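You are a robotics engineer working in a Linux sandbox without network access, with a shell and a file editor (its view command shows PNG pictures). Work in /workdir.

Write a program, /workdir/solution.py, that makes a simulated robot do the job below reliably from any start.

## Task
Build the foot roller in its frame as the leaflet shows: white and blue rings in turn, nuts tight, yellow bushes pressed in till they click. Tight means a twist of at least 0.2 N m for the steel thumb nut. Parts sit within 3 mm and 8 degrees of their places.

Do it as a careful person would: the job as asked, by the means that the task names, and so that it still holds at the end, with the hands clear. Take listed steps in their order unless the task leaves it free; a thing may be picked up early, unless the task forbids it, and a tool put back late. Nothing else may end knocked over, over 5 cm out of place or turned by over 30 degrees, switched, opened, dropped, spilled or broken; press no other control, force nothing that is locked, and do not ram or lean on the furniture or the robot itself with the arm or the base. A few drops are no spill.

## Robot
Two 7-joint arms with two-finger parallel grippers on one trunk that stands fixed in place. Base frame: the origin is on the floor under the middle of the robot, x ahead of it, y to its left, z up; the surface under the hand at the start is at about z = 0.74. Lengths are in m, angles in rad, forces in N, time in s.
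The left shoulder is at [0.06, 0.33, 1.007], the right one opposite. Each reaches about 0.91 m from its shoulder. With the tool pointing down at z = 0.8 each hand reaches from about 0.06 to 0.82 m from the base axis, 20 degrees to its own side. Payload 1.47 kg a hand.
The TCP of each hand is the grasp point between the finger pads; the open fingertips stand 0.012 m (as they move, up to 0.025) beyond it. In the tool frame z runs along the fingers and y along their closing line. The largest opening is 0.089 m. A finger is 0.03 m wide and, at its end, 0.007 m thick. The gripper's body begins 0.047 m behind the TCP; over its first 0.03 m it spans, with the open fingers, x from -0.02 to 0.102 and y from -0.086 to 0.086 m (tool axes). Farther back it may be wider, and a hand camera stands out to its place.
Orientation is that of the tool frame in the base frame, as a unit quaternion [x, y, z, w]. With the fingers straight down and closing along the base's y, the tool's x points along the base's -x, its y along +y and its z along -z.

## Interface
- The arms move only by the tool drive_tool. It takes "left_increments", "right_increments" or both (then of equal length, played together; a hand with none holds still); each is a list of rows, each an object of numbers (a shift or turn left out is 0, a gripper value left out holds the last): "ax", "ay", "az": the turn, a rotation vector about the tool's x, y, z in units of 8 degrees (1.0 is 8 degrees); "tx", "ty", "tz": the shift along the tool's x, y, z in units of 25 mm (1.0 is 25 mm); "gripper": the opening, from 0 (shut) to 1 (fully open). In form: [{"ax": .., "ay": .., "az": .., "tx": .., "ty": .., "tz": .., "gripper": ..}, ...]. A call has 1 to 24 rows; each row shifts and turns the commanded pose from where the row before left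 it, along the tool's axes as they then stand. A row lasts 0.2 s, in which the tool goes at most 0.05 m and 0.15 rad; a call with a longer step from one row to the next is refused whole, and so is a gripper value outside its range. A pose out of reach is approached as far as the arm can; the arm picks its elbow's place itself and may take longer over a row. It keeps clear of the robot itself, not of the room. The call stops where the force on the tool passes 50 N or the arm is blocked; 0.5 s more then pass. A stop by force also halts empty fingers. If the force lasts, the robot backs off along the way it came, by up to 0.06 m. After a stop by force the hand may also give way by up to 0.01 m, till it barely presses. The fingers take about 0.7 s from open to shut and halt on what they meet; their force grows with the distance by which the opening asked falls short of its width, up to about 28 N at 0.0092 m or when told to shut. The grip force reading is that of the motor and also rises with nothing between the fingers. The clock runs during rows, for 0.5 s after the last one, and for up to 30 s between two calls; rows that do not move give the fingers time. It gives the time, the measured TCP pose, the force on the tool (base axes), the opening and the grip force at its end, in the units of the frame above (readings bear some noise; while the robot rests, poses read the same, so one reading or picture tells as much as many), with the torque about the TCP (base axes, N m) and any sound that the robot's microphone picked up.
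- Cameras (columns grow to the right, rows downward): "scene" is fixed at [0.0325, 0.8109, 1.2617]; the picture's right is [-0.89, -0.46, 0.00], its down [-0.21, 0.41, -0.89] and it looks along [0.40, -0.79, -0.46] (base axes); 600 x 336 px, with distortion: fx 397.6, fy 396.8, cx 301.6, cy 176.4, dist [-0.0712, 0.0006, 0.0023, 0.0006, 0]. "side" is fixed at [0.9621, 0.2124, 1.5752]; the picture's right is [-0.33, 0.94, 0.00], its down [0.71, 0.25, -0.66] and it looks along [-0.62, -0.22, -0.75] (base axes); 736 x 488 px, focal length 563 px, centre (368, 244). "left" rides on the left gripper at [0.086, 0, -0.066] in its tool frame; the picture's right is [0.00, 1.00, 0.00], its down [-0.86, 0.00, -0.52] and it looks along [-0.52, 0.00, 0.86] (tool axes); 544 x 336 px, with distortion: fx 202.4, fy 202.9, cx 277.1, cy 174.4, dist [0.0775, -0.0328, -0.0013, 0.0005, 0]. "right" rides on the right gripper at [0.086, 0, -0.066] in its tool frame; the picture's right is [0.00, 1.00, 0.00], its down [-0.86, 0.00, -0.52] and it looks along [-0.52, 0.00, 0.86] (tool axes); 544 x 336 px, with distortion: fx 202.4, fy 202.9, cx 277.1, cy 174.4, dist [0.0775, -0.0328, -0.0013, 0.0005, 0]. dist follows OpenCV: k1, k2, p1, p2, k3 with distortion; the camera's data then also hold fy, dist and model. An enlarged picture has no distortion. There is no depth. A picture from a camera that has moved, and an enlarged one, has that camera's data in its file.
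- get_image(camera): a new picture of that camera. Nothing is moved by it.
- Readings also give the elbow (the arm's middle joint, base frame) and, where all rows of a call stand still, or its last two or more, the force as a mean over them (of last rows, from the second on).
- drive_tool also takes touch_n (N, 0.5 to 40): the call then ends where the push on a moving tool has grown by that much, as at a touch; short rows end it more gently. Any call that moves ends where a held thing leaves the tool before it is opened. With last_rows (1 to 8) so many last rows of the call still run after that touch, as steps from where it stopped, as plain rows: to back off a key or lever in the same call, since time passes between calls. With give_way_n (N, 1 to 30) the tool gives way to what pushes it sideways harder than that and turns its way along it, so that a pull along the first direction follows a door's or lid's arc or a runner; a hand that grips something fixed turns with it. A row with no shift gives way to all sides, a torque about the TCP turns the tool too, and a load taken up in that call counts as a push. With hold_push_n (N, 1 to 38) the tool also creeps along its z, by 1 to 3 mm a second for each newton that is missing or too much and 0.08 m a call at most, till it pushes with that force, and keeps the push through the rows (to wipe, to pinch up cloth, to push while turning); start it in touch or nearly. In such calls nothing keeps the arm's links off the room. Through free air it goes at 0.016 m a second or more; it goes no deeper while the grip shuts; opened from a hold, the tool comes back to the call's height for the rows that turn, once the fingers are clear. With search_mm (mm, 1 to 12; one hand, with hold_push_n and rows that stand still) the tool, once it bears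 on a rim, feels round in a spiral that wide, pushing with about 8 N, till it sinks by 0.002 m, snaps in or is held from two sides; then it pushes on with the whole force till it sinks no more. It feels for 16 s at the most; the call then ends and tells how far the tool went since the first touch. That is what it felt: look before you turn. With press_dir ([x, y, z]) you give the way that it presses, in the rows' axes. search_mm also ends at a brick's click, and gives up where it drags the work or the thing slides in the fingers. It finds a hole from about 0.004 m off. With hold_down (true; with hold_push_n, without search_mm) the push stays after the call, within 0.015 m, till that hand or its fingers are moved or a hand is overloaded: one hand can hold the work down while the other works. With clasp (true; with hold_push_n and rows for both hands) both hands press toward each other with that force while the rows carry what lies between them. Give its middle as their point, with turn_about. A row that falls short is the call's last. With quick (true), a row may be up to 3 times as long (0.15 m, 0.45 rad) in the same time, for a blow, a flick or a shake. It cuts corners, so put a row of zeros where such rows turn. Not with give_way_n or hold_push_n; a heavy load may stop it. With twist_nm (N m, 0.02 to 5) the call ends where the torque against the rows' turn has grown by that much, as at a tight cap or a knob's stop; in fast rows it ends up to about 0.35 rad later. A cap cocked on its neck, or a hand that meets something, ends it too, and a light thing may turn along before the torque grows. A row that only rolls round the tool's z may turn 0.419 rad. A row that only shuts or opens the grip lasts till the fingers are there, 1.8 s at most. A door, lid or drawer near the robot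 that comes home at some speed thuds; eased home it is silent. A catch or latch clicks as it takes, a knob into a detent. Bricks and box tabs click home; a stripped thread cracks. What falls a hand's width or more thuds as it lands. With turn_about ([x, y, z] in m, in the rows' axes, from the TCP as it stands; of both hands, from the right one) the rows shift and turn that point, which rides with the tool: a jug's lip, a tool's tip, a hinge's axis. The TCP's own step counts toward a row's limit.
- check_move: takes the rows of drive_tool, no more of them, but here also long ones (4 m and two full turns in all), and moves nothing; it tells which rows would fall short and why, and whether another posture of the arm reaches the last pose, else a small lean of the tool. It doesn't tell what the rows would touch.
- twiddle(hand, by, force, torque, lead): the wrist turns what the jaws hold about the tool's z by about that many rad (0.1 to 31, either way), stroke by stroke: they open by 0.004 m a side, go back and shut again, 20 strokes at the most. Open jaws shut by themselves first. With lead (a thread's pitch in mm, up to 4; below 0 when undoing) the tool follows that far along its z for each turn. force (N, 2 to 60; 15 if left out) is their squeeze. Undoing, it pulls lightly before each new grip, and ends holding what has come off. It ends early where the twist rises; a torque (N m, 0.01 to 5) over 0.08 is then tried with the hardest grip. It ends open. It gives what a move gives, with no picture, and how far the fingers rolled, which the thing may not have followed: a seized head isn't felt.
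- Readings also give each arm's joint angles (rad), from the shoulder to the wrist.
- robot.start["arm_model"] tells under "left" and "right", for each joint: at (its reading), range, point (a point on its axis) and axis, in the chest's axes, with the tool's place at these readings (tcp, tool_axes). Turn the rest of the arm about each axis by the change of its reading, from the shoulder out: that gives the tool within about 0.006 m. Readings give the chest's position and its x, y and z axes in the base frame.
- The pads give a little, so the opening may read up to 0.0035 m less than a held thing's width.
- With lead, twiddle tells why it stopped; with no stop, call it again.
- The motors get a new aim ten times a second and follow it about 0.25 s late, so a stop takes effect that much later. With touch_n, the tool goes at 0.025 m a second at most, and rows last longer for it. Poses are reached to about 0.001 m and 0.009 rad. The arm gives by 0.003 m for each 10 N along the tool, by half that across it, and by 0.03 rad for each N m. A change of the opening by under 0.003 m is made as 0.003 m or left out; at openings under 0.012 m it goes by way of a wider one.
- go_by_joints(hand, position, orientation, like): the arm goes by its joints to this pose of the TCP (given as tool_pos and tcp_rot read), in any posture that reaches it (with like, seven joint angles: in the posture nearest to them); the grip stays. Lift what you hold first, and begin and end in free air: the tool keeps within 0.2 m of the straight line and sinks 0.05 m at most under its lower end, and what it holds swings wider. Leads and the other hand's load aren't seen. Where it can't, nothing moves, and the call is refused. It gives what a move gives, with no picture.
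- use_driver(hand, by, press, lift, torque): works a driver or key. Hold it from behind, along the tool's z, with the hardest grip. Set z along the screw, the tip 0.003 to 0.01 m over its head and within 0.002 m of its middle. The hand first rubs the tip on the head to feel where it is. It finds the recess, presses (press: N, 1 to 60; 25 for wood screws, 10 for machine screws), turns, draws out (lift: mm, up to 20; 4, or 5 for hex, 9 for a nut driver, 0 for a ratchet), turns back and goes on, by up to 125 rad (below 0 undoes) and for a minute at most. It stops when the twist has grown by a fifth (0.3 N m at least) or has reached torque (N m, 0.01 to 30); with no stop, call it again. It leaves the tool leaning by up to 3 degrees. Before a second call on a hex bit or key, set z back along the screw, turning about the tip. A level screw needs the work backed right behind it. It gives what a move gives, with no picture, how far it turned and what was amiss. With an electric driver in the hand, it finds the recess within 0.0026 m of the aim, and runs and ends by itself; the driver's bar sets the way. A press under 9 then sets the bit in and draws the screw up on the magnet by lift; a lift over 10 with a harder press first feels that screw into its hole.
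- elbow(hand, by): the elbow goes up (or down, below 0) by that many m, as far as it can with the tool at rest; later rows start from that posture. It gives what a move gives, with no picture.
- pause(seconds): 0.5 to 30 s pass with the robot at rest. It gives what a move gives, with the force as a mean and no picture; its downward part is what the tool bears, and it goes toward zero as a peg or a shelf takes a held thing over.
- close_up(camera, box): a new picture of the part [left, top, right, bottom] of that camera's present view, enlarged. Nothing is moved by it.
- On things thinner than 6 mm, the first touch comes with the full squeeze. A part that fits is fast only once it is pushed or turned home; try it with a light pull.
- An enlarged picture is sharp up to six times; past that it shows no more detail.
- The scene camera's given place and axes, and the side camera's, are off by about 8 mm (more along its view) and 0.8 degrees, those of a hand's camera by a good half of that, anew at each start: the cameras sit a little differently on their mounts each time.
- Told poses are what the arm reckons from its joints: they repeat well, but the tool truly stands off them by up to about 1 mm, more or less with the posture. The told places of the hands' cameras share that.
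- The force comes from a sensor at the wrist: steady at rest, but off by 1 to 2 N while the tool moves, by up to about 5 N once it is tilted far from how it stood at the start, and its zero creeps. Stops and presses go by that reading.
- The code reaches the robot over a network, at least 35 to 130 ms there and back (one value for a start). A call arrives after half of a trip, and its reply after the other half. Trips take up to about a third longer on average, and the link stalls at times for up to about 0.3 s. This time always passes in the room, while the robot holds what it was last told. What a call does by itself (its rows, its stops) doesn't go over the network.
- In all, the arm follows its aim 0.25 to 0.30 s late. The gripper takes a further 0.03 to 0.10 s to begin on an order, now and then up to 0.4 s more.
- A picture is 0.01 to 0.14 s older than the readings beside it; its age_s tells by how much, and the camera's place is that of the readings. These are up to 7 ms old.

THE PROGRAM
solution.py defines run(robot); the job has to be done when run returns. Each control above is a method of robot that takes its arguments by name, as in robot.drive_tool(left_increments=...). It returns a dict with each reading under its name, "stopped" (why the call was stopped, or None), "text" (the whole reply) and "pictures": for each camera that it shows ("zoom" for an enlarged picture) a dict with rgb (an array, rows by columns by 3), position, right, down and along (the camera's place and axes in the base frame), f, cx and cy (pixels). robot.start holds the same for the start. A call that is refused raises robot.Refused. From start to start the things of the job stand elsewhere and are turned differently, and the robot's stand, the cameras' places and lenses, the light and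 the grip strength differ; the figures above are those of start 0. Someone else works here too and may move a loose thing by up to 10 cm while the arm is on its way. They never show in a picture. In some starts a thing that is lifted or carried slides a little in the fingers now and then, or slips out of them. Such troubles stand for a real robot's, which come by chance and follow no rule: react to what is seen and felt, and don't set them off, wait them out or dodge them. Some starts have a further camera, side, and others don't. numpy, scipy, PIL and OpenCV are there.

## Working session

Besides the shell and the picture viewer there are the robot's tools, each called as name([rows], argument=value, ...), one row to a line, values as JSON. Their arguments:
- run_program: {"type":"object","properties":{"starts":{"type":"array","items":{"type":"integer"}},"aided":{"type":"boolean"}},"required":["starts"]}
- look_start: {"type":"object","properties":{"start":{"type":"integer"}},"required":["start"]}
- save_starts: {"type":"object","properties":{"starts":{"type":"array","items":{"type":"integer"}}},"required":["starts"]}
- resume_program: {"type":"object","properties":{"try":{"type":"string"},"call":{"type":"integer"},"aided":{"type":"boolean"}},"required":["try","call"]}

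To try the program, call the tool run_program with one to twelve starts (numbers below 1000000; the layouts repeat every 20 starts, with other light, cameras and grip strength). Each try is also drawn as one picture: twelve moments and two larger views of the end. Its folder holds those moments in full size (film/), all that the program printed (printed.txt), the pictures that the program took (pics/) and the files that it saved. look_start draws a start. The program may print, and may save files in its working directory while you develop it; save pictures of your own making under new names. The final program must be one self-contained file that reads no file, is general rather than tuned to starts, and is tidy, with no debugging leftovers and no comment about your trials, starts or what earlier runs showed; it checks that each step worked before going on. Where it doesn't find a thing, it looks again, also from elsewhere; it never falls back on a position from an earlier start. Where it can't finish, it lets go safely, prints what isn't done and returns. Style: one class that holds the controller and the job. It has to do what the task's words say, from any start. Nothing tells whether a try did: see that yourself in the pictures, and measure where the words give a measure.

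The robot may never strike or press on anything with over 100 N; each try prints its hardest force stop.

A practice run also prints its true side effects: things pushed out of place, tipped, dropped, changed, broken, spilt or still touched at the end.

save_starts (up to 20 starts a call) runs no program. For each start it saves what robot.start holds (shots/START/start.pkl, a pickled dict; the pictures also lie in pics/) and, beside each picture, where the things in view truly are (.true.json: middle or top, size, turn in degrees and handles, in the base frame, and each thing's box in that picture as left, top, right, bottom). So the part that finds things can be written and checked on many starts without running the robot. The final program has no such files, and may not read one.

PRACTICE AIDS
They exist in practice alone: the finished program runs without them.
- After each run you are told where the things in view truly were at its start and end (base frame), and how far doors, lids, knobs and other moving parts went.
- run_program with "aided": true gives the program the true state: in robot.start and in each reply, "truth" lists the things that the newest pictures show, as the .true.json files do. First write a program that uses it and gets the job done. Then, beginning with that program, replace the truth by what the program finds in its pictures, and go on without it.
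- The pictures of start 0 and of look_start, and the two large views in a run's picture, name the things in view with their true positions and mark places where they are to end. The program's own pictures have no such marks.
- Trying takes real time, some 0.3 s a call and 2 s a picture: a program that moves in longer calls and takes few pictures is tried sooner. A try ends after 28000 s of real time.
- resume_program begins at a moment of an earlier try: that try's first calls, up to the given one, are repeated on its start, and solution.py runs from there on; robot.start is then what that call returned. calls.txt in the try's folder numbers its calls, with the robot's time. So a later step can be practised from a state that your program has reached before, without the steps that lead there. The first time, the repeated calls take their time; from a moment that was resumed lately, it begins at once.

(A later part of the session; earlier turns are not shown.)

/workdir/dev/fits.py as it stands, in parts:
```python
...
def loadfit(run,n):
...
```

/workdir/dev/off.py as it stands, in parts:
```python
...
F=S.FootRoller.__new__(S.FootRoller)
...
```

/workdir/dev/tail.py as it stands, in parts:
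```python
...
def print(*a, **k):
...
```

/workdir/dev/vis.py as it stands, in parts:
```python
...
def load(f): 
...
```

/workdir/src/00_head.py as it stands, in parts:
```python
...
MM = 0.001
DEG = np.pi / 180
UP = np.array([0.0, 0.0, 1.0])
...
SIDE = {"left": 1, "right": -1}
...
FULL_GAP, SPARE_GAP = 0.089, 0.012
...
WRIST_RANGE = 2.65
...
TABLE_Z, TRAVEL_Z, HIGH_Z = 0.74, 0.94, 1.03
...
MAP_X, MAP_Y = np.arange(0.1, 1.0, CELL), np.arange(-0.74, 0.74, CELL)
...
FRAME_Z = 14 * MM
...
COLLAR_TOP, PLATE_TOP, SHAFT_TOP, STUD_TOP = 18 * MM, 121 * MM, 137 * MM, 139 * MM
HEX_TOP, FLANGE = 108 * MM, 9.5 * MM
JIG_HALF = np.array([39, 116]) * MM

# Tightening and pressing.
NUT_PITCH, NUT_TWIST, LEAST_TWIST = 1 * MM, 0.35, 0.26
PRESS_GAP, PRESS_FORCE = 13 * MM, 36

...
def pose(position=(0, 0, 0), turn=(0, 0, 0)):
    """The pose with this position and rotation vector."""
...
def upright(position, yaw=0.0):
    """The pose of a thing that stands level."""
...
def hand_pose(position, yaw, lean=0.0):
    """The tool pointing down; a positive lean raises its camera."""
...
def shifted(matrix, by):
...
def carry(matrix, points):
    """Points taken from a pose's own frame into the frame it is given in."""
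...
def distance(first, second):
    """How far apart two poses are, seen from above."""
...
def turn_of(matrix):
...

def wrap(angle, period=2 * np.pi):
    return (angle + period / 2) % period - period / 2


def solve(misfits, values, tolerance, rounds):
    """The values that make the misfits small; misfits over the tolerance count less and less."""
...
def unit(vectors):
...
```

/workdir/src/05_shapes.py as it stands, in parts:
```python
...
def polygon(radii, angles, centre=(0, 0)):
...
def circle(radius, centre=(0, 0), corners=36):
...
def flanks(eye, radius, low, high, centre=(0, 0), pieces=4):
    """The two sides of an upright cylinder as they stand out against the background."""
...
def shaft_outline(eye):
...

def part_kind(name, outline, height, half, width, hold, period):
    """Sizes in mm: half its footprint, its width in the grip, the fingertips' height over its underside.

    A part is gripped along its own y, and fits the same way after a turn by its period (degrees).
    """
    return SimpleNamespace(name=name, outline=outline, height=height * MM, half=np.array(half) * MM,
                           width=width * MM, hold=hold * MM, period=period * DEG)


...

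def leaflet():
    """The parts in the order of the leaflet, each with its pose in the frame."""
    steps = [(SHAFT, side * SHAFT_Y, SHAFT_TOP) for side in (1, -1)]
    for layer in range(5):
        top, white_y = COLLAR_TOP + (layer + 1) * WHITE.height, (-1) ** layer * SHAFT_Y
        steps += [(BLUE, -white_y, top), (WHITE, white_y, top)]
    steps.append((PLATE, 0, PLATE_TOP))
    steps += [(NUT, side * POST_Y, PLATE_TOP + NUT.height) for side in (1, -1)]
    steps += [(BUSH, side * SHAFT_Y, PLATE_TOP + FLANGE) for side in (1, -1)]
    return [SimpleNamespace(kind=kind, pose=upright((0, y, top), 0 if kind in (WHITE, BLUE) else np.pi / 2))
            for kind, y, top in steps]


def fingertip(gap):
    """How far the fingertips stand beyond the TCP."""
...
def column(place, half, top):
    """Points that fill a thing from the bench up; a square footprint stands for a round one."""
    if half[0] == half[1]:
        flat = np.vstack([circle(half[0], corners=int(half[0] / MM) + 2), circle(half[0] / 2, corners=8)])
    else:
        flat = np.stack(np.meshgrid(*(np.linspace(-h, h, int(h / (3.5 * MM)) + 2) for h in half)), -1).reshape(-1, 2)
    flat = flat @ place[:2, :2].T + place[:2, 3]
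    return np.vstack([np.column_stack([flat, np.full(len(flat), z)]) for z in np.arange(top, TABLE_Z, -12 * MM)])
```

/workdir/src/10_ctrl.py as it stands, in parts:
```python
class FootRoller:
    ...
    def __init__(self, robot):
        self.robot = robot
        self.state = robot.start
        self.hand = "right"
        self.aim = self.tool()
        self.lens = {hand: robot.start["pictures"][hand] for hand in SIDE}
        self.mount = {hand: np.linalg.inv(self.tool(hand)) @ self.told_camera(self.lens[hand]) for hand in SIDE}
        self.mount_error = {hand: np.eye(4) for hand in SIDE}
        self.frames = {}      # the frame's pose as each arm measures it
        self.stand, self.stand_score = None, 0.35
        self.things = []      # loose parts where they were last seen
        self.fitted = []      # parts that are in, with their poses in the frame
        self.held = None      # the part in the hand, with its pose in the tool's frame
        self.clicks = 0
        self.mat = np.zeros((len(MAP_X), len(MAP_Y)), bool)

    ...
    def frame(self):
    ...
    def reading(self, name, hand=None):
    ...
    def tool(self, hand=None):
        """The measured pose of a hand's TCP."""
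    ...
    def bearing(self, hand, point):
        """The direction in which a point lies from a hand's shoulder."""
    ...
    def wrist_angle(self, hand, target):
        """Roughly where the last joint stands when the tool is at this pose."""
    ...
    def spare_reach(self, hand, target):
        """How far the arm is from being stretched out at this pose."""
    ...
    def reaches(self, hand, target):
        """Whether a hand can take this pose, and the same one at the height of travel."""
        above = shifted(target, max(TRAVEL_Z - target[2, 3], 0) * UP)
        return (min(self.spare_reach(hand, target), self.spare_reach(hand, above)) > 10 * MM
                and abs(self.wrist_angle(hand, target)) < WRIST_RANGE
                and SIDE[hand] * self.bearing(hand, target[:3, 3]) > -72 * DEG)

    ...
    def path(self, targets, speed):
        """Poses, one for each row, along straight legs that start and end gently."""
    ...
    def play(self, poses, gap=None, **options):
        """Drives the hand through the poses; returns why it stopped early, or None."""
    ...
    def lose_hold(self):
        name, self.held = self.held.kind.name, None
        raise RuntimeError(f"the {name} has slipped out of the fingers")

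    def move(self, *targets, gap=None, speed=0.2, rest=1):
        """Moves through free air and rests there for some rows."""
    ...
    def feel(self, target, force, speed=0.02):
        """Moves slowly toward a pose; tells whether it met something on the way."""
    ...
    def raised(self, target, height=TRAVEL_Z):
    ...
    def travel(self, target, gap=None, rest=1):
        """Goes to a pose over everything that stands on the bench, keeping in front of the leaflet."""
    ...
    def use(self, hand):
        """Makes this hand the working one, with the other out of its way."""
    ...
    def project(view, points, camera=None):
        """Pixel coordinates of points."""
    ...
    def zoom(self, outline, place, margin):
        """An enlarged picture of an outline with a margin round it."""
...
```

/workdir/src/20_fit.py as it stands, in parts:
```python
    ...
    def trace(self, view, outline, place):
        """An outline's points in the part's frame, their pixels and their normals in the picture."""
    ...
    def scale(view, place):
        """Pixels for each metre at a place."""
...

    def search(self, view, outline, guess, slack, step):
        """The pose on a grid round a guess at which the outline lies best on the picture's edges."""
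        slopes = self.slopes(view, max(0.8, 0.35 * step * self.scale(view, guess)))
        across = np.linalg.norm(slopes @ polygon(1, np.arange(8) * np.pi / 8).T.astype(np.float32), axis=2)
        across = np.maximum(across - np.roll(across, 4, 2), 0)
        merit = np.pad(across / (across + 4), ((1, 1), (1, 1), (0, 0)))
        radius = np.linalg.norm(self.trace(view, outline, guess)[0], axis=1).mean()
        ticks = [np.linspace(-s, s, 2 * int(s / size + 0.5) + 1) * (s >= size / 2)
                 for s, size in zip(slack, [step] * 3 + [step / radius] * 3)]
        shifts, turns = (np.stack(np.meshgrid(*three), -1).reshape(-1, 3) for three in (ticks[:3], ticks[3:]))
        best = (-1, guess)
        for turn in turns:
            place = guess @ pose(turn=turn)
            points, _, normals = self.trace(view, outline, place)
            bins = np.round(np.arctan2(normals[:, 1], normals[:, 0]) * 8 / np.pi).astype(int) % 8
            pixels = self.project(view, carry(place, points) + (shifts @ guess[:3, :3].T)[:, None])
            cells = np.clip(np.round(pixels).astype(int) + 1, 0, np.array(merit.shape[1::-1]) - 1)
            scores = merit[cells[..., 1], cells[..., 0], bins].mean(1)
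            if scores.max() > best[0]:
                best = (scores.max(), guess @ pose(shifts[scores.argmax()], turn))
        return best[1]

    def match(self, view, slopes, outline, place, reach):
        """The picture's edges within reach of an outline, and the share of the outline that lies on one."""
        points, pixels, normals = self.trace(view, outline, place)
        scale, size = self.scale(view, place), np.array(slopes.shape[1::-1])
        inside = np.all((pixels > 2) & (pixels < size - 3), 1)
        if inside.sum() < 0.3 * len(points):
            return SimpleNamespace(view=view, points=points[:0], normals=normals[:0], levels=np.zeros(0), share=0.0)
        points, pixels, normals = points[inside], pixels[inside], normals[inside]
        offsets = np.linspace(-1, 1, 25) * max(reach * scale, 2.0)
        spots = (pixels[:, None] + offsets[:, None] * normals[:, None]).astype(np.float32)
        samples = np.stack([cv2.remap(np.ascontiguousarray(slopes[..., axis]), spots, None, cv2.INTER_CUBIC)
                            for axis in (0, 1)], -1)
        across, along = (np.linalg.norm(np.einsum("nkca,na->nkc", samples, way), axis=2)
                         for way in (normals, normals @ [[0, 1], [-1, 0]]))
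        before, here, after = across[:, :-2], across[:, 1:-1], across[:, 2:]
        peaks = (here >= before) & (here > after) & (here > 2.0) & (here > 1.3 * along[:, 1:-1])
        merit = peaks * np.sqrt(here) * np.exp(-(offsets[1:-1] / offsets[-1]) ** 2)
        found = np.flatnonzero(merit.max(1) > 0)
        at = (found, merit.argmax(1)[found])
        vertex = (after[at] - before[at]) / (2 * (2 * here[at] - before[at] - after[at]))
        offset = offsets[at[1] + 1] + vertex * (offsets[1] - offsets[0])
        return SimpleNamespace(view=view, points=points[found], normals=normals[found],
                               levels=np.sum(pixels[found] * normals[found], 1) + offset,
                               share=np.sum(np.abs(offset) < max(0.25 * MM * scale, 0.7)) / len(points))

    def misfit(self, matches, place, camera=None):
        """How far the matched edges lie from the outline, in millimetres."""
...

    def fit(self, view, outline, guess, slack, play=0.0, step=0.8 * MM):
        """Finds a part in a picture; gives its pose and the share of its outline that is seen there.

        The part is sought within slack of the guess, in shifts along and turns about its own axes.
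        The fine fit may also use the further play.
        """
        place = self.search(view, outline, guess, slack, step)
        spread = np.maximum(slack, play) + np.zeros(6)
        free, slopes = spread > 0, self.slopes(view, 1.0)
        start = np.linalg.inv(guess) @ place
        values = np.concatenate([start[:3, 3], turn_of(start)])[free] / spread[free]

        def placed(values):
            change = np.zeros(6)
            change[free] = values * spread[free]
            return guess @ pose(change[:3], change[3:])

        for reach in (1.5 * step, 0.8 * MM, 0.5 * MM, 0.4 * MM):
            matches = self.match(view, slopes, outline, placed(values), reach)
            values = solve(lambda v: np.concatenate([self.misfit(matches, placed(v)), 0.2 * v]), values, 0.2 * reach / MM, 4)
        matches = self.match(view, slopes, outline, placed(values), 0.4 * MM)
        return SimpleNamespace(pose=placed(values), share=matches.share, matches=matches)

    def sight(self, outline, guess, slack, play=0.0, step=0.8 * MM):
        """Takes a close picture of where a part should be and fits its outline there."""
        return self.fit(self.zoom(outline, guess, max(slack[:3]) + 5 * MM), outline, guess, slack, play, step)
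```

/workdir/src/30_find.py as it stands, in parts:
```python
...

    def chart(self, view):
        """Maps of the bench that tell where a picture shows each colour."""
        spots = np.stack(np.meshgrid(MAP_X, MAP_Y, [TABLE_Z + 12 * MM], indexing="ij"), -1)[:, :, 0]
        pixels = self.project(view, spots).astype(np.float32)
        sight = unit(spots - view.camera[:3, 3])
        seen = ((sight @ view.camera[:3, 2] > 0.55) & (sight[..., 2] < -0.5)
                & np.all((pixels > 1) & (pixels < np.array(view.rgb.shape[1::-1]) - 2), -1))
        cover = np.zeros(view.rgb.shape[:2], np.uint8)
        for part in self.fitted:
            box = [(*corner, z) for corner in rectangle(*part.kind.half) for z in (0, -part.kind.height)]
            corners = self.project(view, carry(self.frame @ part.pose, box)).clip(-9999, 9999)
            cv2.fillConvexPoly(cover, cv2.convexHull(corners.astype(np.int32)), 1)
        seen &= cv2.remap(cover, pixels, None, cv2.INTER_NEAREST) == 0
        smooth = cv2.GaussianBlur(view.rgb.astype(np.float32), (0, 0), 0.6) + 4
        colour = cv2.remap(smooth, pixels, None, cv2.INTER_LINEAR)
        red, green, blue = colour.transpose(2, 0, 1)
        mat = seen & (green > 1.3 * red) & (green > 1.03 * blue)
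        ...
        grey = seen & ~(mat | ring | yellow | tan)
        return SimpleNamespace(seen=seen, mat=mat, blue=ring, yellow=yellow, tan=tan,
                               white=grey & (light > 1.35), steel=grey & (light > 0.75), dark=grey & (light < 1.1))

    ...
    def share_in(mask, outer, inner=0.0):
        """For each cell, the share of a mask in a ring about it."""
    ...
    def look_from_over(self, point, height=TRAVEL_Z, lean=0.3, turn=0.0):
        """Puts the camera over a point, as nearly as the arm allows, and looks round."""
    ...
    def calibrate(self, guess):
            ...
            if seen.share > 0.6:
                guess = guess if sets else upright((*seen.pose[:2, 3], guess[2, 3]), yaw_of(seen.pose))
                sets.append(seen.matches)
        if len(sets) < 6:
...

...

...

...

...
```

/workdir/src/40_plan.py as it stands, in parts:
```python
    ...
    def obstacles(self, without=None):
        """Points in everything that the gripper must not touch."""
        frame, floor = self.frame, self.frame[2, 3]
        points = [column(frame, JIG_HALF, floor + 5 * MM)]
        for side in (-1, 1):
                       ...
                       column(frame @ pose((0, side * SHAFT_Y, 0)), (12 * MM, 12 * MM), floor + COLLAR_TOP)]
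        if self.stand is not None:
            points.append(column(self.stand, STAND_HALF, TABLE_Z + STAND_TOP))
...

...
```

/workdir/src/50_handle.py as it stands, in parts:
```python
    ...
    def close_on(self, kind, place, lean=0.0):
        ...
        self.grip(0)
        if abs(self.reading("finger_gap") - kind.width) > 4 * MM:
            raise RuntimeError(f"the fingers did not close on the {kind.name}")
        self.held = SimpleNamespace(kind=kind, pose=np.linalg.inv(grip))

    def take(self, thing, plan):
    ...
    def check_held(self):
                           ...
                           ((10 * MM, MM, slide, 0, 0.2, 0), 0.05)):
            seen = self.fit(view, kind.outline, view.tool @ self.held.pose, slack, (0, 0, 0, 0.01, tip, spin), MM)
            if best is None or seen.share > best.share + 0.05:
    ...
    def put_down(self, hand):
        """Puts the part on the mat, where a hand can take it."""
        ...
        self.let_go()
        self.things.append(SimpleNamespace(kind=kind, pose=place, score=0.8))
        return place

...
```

View /workdir/dev/t1.png

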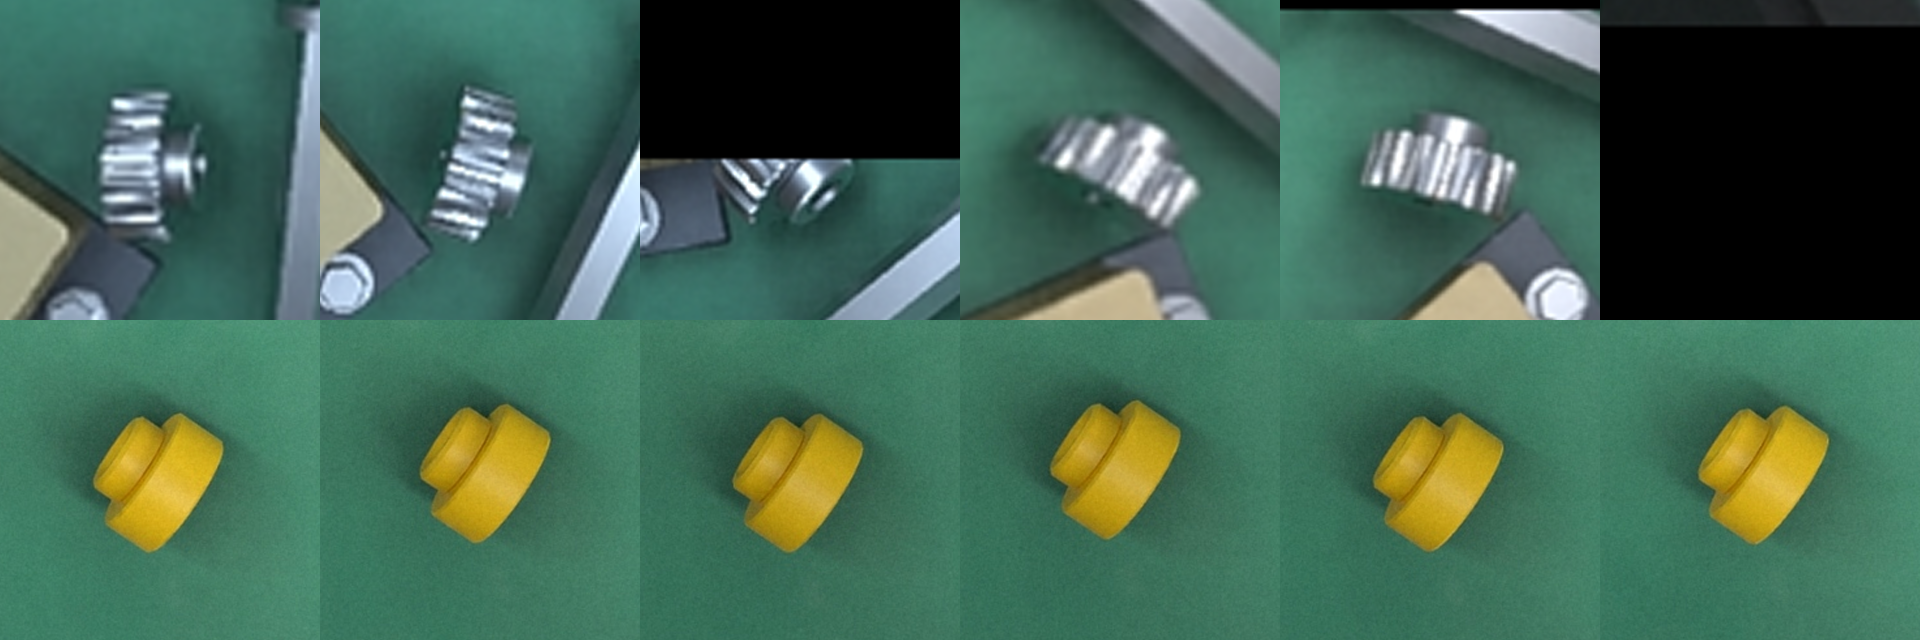

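```bash
cd /workdir && python3 - <<'E'
import sys; sys.path.insert(0,'/workdir/dev')
from fits import *
# orthophotos of the jig at trial heights from the calibration views
run='019_start7'
L=[l for l in open(f'runs/{run}/log.txt') if l.startswith(' cal')]; print(L[0])
a,b=L[0].split('] [');err=np.array(eval(a[a.index('['):]+']'));fr=np.array(eval('['+b))
E=pose(err[:3]*MM,err[3:]*DEG); FR=pose(fr[:3]*MM,fr[3:]*DEG)
vs=[]
for n in range(1,9):
    f=loadfit(run,n); v=f['view']; v.camera=v.told@E; vs.append(v)
def ortho(v,z,k=5):
    X,Y=np.meshgrid(np.arange(-48,48,1/k),np.arange(-125,125,1/k),indexing='ij')
    P=carry(FR,np.stack([X,Y,0*X+z],-1).reshape(-1,3)*MM)
    px=F.project(v,P).reshape(*X.shape,2).astype(np.float32)
    return cv2.remap(v.rgb[:,:,::-1],px,None,cv2.INTER_LINEAR)
import pickle
pics=sorted(glob.glob(f'runs/{run}/pics/*'))[:12]; print([p.split('/')[-1] for p in pics])
im=np.vstack([ortho(vs[i],0) for i in (0,2)])
for y in range(-120,121,10): cv2.line(im,((y+125)*5,470),((y+125)*5,490),(0,0,255),1)
for x in range(-40,41,10): cv2.line(im,(0,(x+48)*5),(15,(x+48)*5),(0,0,255),1)
cv2.imwrite('dev/t1.png',im)
V=pickle.load(open('runs/018_start5/views.pkl','rb'))
print([t['name'] for t in V[0][1]])
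import json
print([(t['name'],t.get('centre'),t.get('size'),t.get('top')) for t in json.load(open(sorted(glob.glob('shots/0/pics/*side*.true.json'))[0]))['things'] if 'ring' not in t['name']] if 0 else open(sorted(glob.glob('shots/0/pics/*side*.true.json'))[0]).read().replace('\n','').replace('  ','')[-1100:])
E
```

```text
 cal right [0.6, -5.4, -6.4, 0.1, -0.2, 0.1] [455.8, 0.8, 755.2, 0.0, 0.0, 0.1]

['000_left.json', '000_left.png', '000_right.json', '000_right.png', '000_scene.json', '000_scene.png', '000_side.json', '000_side.png', '005_right.json', '005_right.png', '007_zoom.json', '007_zoom.png']
['hexagon shaft', 'knobbed ring', 'ribbed ring', 'knobbed ring', 'ribbed ring', 'knobbed ring', 'hexagon shaft', 'ribbed ring', 'knobbed ring', 'ribbed ring', 'knobbed ring', 'ribbed ring', 'side plate', 'flanged bush', 'steel thumb nut', 'flanged bush']
0, "foot_top_z": [0.74, 0.758], "box": [234, 274, 256, 297]}, {"name": "knobbed ring", "centre": [0.527, 0.181, 0.749], "size": [0.054, 0.049, 0.018], "yaw": 70.0, "tilt": 0, "foot_top_z": [0.74, 0.758], "box": [427, 378, 459, 410]}, {"name": "ribbed ring", "centre": [0.296, -0.216, 0.749], "size": [0.037, 0.037, 0.018], "yaw": -44.0, "tilt": 0, "foot_top_z": [0.74, 0.758], "box": [270, 220, 289, 240]}, {"name": "side plate", "centre": [0.356, 0.314, 0.745], "size": [0.18, 0.046, 0.011], "yaw": -97.0, "tilt": 0, "foot_top_z": [0.74, 0.751], "box": [490, 303, 599, 364]}, {"name": "flanged bush", "centre": [0.415, 0.149, 0.748], "size": [0.025, 0.025, 0.016], "yaw": 54.0, "tilt": 0, "foot_top_z": [0.74, 0.756], "box": [435, 323, 450, 338]}, {"name": "steel thumb nut", "centre": [0.525, -0.267, 0.747], "size": [0.028, 0.028, 0.015], "yaw": -94.0, "tilt": 0, "foot_top_z": [0.74, 0.755], "box": [188, 304, 205, 321]}, {"name":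 "flanged bush", "centre": [0.384, -0.241, 0.748], "size": [0.025, 0.025, 0.016], "yaw": -35.0, "tilt": 0, "foot_top_z": [0.74, 0.756], "box": [240, 252, 254, 265]}]}
```

View /workdir/dev/t1.png

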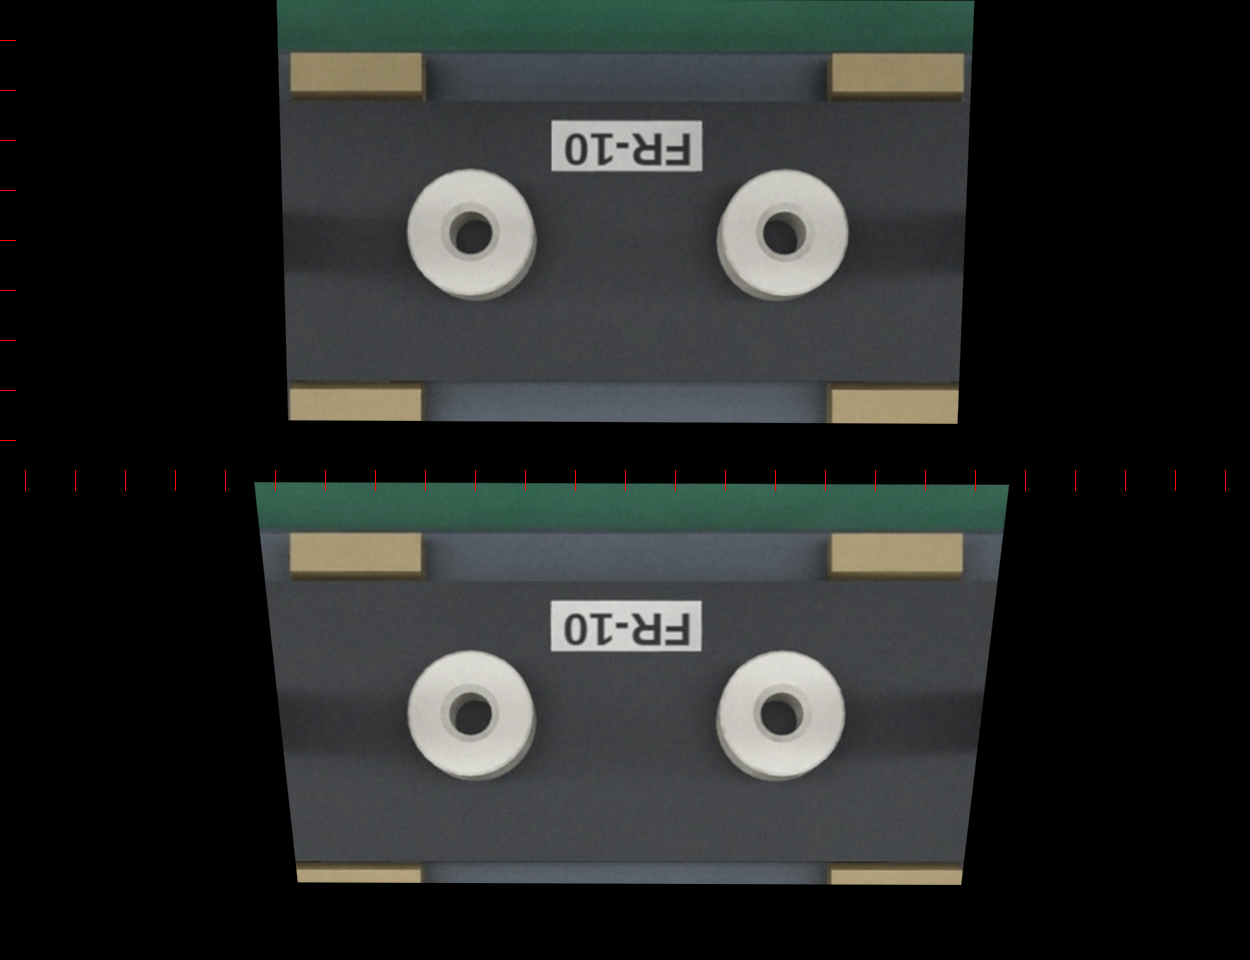

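```bash
cd /workdir && cp -r src dev/src_019 && python3 - <<'E'
import sys; sys.path.insert(0,'/workdir/dev'); from ed import *
# ---- multi-view search and fit
cut('20_fit.py','    def search(self, view,','    def match(self','''    def search(self, views, outline, guess, slack, step):
        """The pose on a grid round a guess at which the outline lies best on the pictures' edges."""
        merits = []
        for view in views:
            slopes = self.slopes(view, max(0.8, 0.35 * step * self.scale(view, guess)))
            across = np.linalg.norm(slopes @ polygon(1, np.arange(8) * np.pi / 8).T.astype(np.float32), axis=2)
            across = np.maximum(across - np.roll(across, 4, 2), 0)
            merits.append(np.pad(across / (across + 4), ((1, 1), (1, 1), (0, 0))))
        radius = np.linalg.norm(self.trace(views[0], outline, guess)[0], axis=1).mean()
        ticks = [np.linspace(-s, s, 2 * int(s / size + 0.5) + 1) * (s >= size / 2)
                 for s, size in zip(slack, [step] * 3 + [step / radius] * 3)]
        shifts, turns = (np.stack(np.meshgrid(*three), -1).reshape(-1, 3) for three in (ticks[:3], ticks[3:]))
        best = (-1, guess)
        for turn in turns[np.linalg.norm(turns, axis=1) < np.pi + 0.01]:
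            place, scores = guess @ pose(turn=turn), 0
            for view, merit in zip(views, merits):
                points, _, normals = self.trace(view, outline, place)
                bins = np.round(np.arctan2(normals[:, 1], normals[:, 0]) * 8 / np.pi).astype(int) % 8
                pixels = self.project(view, carry(place, points) + (shifts @ guess[:3, :3].T)[:, None])
                cells = np.clip(np.round(pixels).astype(int) + 1, 0, np.array(merit.shape[1::-1]) - 1)
                scores = scores + merit[cells[..., 1], cells[..., 0], bins].mean(1)
            if scores.max() > best[0]:
                best = (scores.max(), guess @ pose(shifts[scores.argmax()], turn))
        return best[1]

''')
sub('20_fit.py','np.sum(np.abs(offset) < max(0.25 * MM * scale, 0.7))','np.sum(np.abs(offset) < max(0.625 * reach * scale, 0.7))')
cut('20_fit.py','    def fit(self, view,','    def sight(self','''    def fit(self, views, outline, guess, slack, play=0.0, step=0.8 * MM, fine=0.4 * MM):
        """Finds a part in pictures; gives its pose and the share of its outline that is seen there.

        The part is sought within slack of the guess, in shifts along and turns about its own axes.
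        The fine fit may also use the further play.
        """
        place = self.search(views, outline, guess, slack, step)
        spread = np.maximum(slack, play) + np.zeros(6)
        free, slopes = spread > 0, [self.slopes(view, 1.0) for view in views]
        start = np.linalg.inv(guess) @ place
        values = np.concatenate([start[:3, 3], turn_of(start)])[free] / spread[free]

        def placed(values):
            change = np.zeros(6)
            change[free] = values * spread[free]
            return guess @ pose(change[:3], change[3:])

        def matched(reach):
            return [self.match(view, slope, outline, placed(values), reach) for view, slope in zip(views, slopes)]

        for reach in (1.5 * step, 2 * fine, 1.25 * fine, fine):
            sets = matched(reach)
            values = solve(lambda v: np.concatenate([self.misfit(matches, placed(v)) for matches in sets] + [0.2 * v]),
                           values, 0.2 * reach / MM, 4)
        sets = matched(fine)
        return SimpleNamespace(pose=placed(values), share=np.median([matches.share for matches in sets]), sets=sets)

''')
sub('20_fit.py','return self.fit(self.zoom(outline, guess, max(slack[:3]) + 5 * MM), outline,','return self.fit([self.zoom(outline, guess, max(slack[:3]) + 5 * MM)], outline,')
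sub('30_find.py','sets.append(seen.matches)','sets += seen.sets')
sub('50_handle.py','seen = self.fit(view, kind.outline','seen = self.fit([view], kind.outline')
# ---- shapes
cut('05_shapes.py','def part_kind(','def leaflet','''def standing_shaft_outline(eye):
    """The shaft's outline with its origin under the collar, about which it can sway in the frame."""
    return shaft_outline(eye - COLLAR_FOOT * UP) + (0, 0, COLLAR_FOOT, 0, 0, 0)


def turned(bore, *discs):
    """The rough outline, from any side, of a part made of discs (radius, bottom, top; mm) on one axis."""
    bore, discs, spokes = bore * MM, np.array(discs) * MM, circle(1, corners=24)
    rims = [(radius, z) for radius, *ends in discs for z in ends] + [(bore, discs[:, 1].min()), (bore, discs[:, 2].max())]
    rims = [[*(radius * spoke), z, -spoke[1], spoke[0], 0] for radius, z in rims for spoke in spokes[::1 + (radius < 5 * MM)]]

    def outline(eye):
        edges = np.vstack([rims] + [flanks(eye, *disc, pieces=int((disc[2] - disc[1]) / (3 * MM))) for disc in discs])
        rays = edges[:, None, :3] + unit(eye - edges[:, :3])[:, None] * np.arange(1, 25, 1.5)[:, None] * MM
        out, z = np.hypot(rays[..., :1], rays[..., 1:2]), rays[..., 2:]
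        inside = (out > bore + 0.1 * MM) & (out < discs[:, 0] - 0.1 * MM) & (z > discs[:, 1]) & (z < discs[:, 2])
        return edges[~inside.any((1, 2))]

    return outline


def part_kind(name, outline, colour, height, half, width, hold, period, waist, solid):
    """Sizes in mm: half its footprint, its width in the grip, the fingertips' height over its underside.

    A part is gripped along its own y, and fits the same way after a turn by its period (degrees).
    Its solid is the outline by which it is known when it has fallen, with the origin at its waist below the top.
    """
    return SimpleNamespace(name=name, outline=outline, colour=colour, height=height * MM, half=np.array(half) * MM,
                           width=width * MM, hold=hold * MM, period=period * DEG, waist=waist * MM, solid=solid)


SHAFT = part_kind("shaft", shaft_outline, "shiny", 136, (11, 11), 12, 86, 60, 68,
                  turned(0, (3.9, 39, 68), (6.5, -51, 39), (11.1, -55, -51), (3.9, -68, -55)))
WHITE = part_kind("white ring", white_outline, "white", 18, (27, 27), 49, 4, 60, 9, turned(9, (18.5, -9, 9)))
BLUE = part_kind("blue ring", blue_outline, "blue", 18, (19, 19), 37, 4, 60, 9, turned(9, (18.4, -9, 9)))
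PLATE = part_kind("top plate", plate_outline, "white", 11, (90, 23), 46, 2.5, 180, 0, plate_outline)
NUT = part_kind("thumb nut", nut_outline, "shiny", 15, (14, 14), 27, 4, 18, 5, turned(3.3, (13.3, -5, 5), (7.5, -10, -5)))
BUSH = part_kind("yellow bush", bush_outline, "yellow", 16, (12.5, 12.5), 25, 7.5, 15, 4.75,
                 turned(4.2, (12.5, -4.75, 4.75), (8, -11.25, -4.75)))


''')
sub('00_head.py','HEX_TOP, FLANGE = 108 * MM, 9.5 * MM','HEX_TOP, FLANGE, COLLAR_FOOT = 108 * MM, 9.5 * MM, 123.2 * MM')
sub('00_head.py','''JIG_HALF = np.array([39, 116]) * MM
''','''JIG_HALF = np.array([39, 116]) * MM
# One side of the jig and the frame as columns: x, y, half the size along x and y, top.
RELIEF = np.array([[0, 58, 39, 58, -10], [0, 45, 28, 45, 0], [33, 54, 4, 13, 3], [-33, 54, 4, 13, 3], [0, 95, 13, 4, 3],
                   [30, 106, 6, 6, -4], [-30, 106, 6, 6, -4], [0, 30, 12, 12, 18], [0, 76, 6, 6, 139]]) * MM
''')
cut('40_plan.py','        points = [column(frame, JIG_HALF','        if self.stand is not None','''        points = [column(frame @ pose((x, side * y, 0)), half, floor + top) for x, y, *half, top in RELIEF for side in (-1, 1)]
''')
sub('05_shapes.py','for z in np.arange(top, TABLE_Z, -12 * MM)])','for z in np.arange(top, TABLE_Z - 5 * MM, -12 * MM)])')
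sub('00_head.py','''def wrap(angle''','''def tilt_of(matrix):
    return np.arccos(np.clip(matrix[2, 2], -1, 1))


def wrap(angle''')
# ---- charts at a height
sub('30_find.py','''    def chart(self, view):
        """Maps of the bench that tell where a picture shows each colour."""
        spots = np.stack(np.meshgrid(MAP_X, MAP_Y, [TABLE_Z + 12 * MM], indexing="ij"), -1)[:, :, 0]''','''    def chart(self, view, level=TABLE_Z + 12 * MM):
        """Maps of the bench that tell where a picture shows each colour."""
        spots = np.stack(np.meshgrid(MAP_X, MAP_Y, [level], indexing="ij"), -1)[:, :, 0]''')
sub('30_find.py','''        for part in self.fitted:
            box''','''        for part in [part for part in self.fitted if self.frame[2, 3] + part.pose[2, 3] > level]:
            box''')
sub('30_find.py','''        return SimpleNamespace(seen=seen, mat=mat, blue=ring, yellow=yellow, tan=tan,
''','''        return SimpleNamespace(view=view, seen=seen, mat=mat, blue=ring, yellow=yellow, tan=tan,
                               shiny=grey * np.clip(1.5 * light - 0.9, 0, 1),
''')
sub('10_ctrl.py','''        above = shifted(target, max(TRAVEL_Z - target[2, 3], 0) * UP)
        return (min(self.spare_reach(hand, target), self.spare_reach(hand, above)) > 10 * MM
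                and abs(self.wrist_angle(hand, target)) < WRIST_RANGE
                and SIDE[hand] * self.bearing(hand, target[:3, 3]) > -72 * DEG)''','''        bearing, slant = self.bearing(hand, target[:3, 3]), np.hypot(*target[:2, 2])
        return (min(self.spare_reach(hand, target), self.spare_reach(hand, self.raised(target))) > 10 * MM
                and abs(self.wrist_angle(hand, target)) < WRIST_RANGE and SIDE[hand] * bearing > -72 * DEG
                and (slant < 0.6 or target[:2, 2] @ polygon(1, bearing) > 0.8 * slant))''')
sub('10_ctrl.py','''        name, self.held = self.held.kind.name, None
''','''        name, self.held, self.astray = self.held.kind.name, None, self.tool()
''')
sub('10_ctrl.py','''        self.clicks = 0
''','''        self.astray = None    # where the hand was when a part left it that has not been seen since
        self.clicks = 0
''')
sub('50_handle.py','''        self.held = SimpleNamespace(kind=kind, pose=np.linalg.inv(grip))
''','''        self.held, self.astray = SimpleNamespace(kind=kind, pose=np.linalg.inv(grip)), None
''')
sub('50_handle.py','''        self.held = None
        self.move(self.raised(shifted''','''        self.held, self.astray = None, self.tool()
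        self.move(self.raised(shifted''')
sub('50_handle.py','''        self.things.append(SimpleNamespace(kind=kind, pose=place, score=0.8))
        return place''','''        self.things.append(SimpleNamespace(kind=kind, pose=place, score=0.8))
        return place''')
E
cat > src/55_rescue.py <<'E'

    # ------------------------------------------------------------------ fallen parts

    def circle_round(self, point):
        """Takes the camera to four sides of a point, on the arm nearer to it; yields a wide view from each."""
        self.use_near(point)
        rise = max(TRAVEL_Z - point[2], 0.13)
        for way in polygon(0.5 * (rise + 0.1), np.arange(4) * np.pi / 2):
            spot = point + (*way, 0)
            spot[0] = min(spot[0], max(point[0], self.frame[0, 3] + 0.12))
            yield self.look_from_over(spot, point[2] + rise, 0.45).view

    def suspects(self, kind, views, known, near):
        """Spots where the views show a kind's colour that no known thing accounts for, the likeliest first."""
        cells = np.stack(np.meshgrid(MAP_X, MAP_Y, indexing="ij"), -1)
        on_bench = cv2.morphologyEx(self.mat.astype(np.uint8), cv2.MORPH_CLOSE, np.ones((51, 51), np.uint8)) > 0
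        for thing in known:
            on_bench &= np.linalg.norm(cells - thing.pose[:2, 3], axis=2) > thing.kind.half[1] + 8 * MM
        on_frame = np.all(np.abs((cells - self.frame[:2, 3]) @ self.frame[:2, :2]) < PLATE.half[::-1] + 5 * MM, 2)
        found = []
        for level, area in ((TABLE_Z + 12 * MM, on_bench), (self.frame[2, 3] + PLATE_TOP + 10 * MM, on_frame)):
            charts = [self.chart(view, level) for view in views]
            votes = sum(self.share_in(getattr(chart, kind.colour), 11 * MM) for chart in charts)
            scores = cv2.GaussianBlur(votes / np.maximum(sum(chart.seen for chart in charts), 2), (0, 0), 2) * area
            for row, col in np.argwhere((scores > 0.25) & (scores == maximum_filter(scores, 15))):
                found.append((distance(pose((*cells[row, col], 0)), near) - scores[row, col], *cells[row, col], level))
        return [np.array(spot) for _, *spot in sorted(found)]

    def examine(self, kind, spot):
        """Measures from four sides how a part lies near a spot; gives the pose of its waist, or None."""
        place = pose(spot + 3 * MM * UP)
        views = [self.zoom(kind.solid, place, 25 * MM) for _ in self.circle_round(spot)]
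        place = self.search(views, kind.solid, place, (15 * MM, 15 * MM, 12 * MM, np.pi, np.pi, 0), 3 * MM)
        seen = self.fit(views, kind.solid, place, (3 * MM, 3 * MM, 3 * MM, 0.2, 0.2, 0), step=1.2 * MM, fine=MM)
        if seen.share < 0.45:
            return None
        return seen.pose @ pose(turn=(np.pi * (kind in (WHITE, BLUE) and seen.pose[2, 2] < 0), 0, 0))

    def find_fallen(self, kind, near, known):
        """Looks for a part that is not among the known things: round where it fell, then over the whole bench."""
        tried = []
        for centre in (near[:3, 3], *(self.frame[:3, 3] + (0, y, 0) for y in (0.25, -0.25, 0))):
            views = list(self.circle_round(np.array([*centre[:2], TABLE_Z])))
            for spot in self.suspects(kind, views, known, near)[:5]:
                if all(np.linalg.norm(spot - other) > 15 * MM for other in tried):
                    tried.append(spot)
                    if (waist := self.examine(kind, spot)) is not None:
                        return waist
        raise RuntimeError(f"the fallen {kind.name} was not found")

    def plan_righting(self, kind, waist):
        """Chooses a grip on a part in any pose, and the lean with which the hand can then stand it up."""
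        axis, middle, radius = waist[:3, 2], waist[:3, 3], kind.half[1]
        floor = upright((*middle[:2], 0))
        points = np.vstack([self.obstacles(), column(floor, (0.1, 0.11), self.frame[2, 3] - FRAME_Z)])
        options = []
        for yaw in np.arctan2(axis[1], axis[0]) + np.arange(24) * 15 * DEG:
            askew = abs(axis[:2] @ polygon(1, yaw + np.pi / 2))
            for lean, aside, bite in product((-0.5, -0.3, 0, 0.3, 0.6, 0.9), (-9, 0, 9), (-2, 1, 4, 7)) if askew < 0.3 else ():
                offset = pose((aside * MM, 0, bite * MM - fingertip(kind.width)))
                target = hand_pose(middle, yaw, lean) @ offset
                turn = np.arctan2(axis @ target[:3, 0], -axis @ target[:3, 2])
                if kind in (WHITE, BLUE):
                    turn = wrap(turn - 0.3, np.pi) + 0.3
                cover = bite * MM + 0.8 * kind.waist * abs(np.cos(turn))
                if cover > 3 * MM and self.reaches(self.hand, target):
                    room = self.room(target, 2 * radius + SPARE_GAP, points)
                    grip = hand_pose((0, 0, 0), 0, np.clip(turn, -0.5, 1.0)) @ offset
                    corners = carry(grip, [(x, 0, fingertip(kind.width)) for x in (-15 * MM, 15 * MM)])
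                    fall = max(kind.waist - kind.height - corners[:, 2].min(), 0)
                    cost = (4 * min(abs(turn - np.clip(turn, -0.5, 1.0)), 2.2) + askew + 0.3 * abs(lean) + fall / (10 * MM)
                            - min(room, 5 * MM) / (3 * MM) - min(cover, 7 * MM) / (3 * MM))
                    if room > 1.5 * MM:
                        options.append(SimpleNamespace(cost=cost, target=target, grip=shifted(grip, (fall - kind.waist) * UP)))
        return min(options, key=lambda option: option.cost, default=None)

    def rescue(self, kind, near):
        """Finds a part that has fallen and, unless it lies flat on the mat, stands it there."""
        known = list(self.things)
        waist = self.find_fallen(kind, near, known)
        self.things = [thing for thing in self.things if distance(thing.pose, waist) > kind.half[1]]
        top = waist @ pose(kind.waist * UP)
        if tilt_of(top) < 8 * DEG and top[2, 3] < self.frame[2, 3] - FRAME_Z + kind.height + 3 * MM:
            self.things.append(SimpleNamespace(kind=kind, pose=upright(top[:3, 3]), score=2.0))
            self.astray = None
            return
        plan = self.plan_righting(kind, waist)
        if plan is None:
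            self.use(OTHER[self.hand])
            plan = self.plan_righting(kind, waist)
        if plan is None:
            raise RuntimeError(f"there is no room to grip the fallen {kind.name}")
        self.travel(shifted(plan.target, 50 * MM * UP), 2 * kind.half[1] + SPARE_GAP)
        if self.feel(plan.target, 5):
            self.move(shifted(self.tool(), 2 * MM * UP))
        self.grip(0)
        if abs(self.reading("finger_gap") - kind.width) > 7 * MM:
            raise RuntimeError(f"the fingers did not close on the fallen {kind.name}")
        self.held, self.astray = SimpleNamespace(kind=kind, pose=np.linalg.inv(plan.grip)), None
        self.move(shifted(self.aim, 35 * MM * UP), speed=0.08)
        self.put_down(self.hand)
E
sed -n '/def on_spindle/,$p' src/60_job.py | head -5; grep -n "def use" -A8 src/10_ctrl.py | head -12
```

```text
    def on_spindle(self, part):
        """The pose of a part that is seen on its seat or caught above it, or None."""
        kind = part.kind
        if self.seat(part) is None:
            self.use("left" if self.hand == "right" else "right")
161:    def use(self, hand):
162-        """Makes this hand the working one, with the other out of its way."""
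163-        if hand != self.hand:
164-            self.park()
165-            self.hand = hand
166-            self.aim = self.tool()
167-
168-    # ------------------------------------------------------------------ the cameras
169-
```

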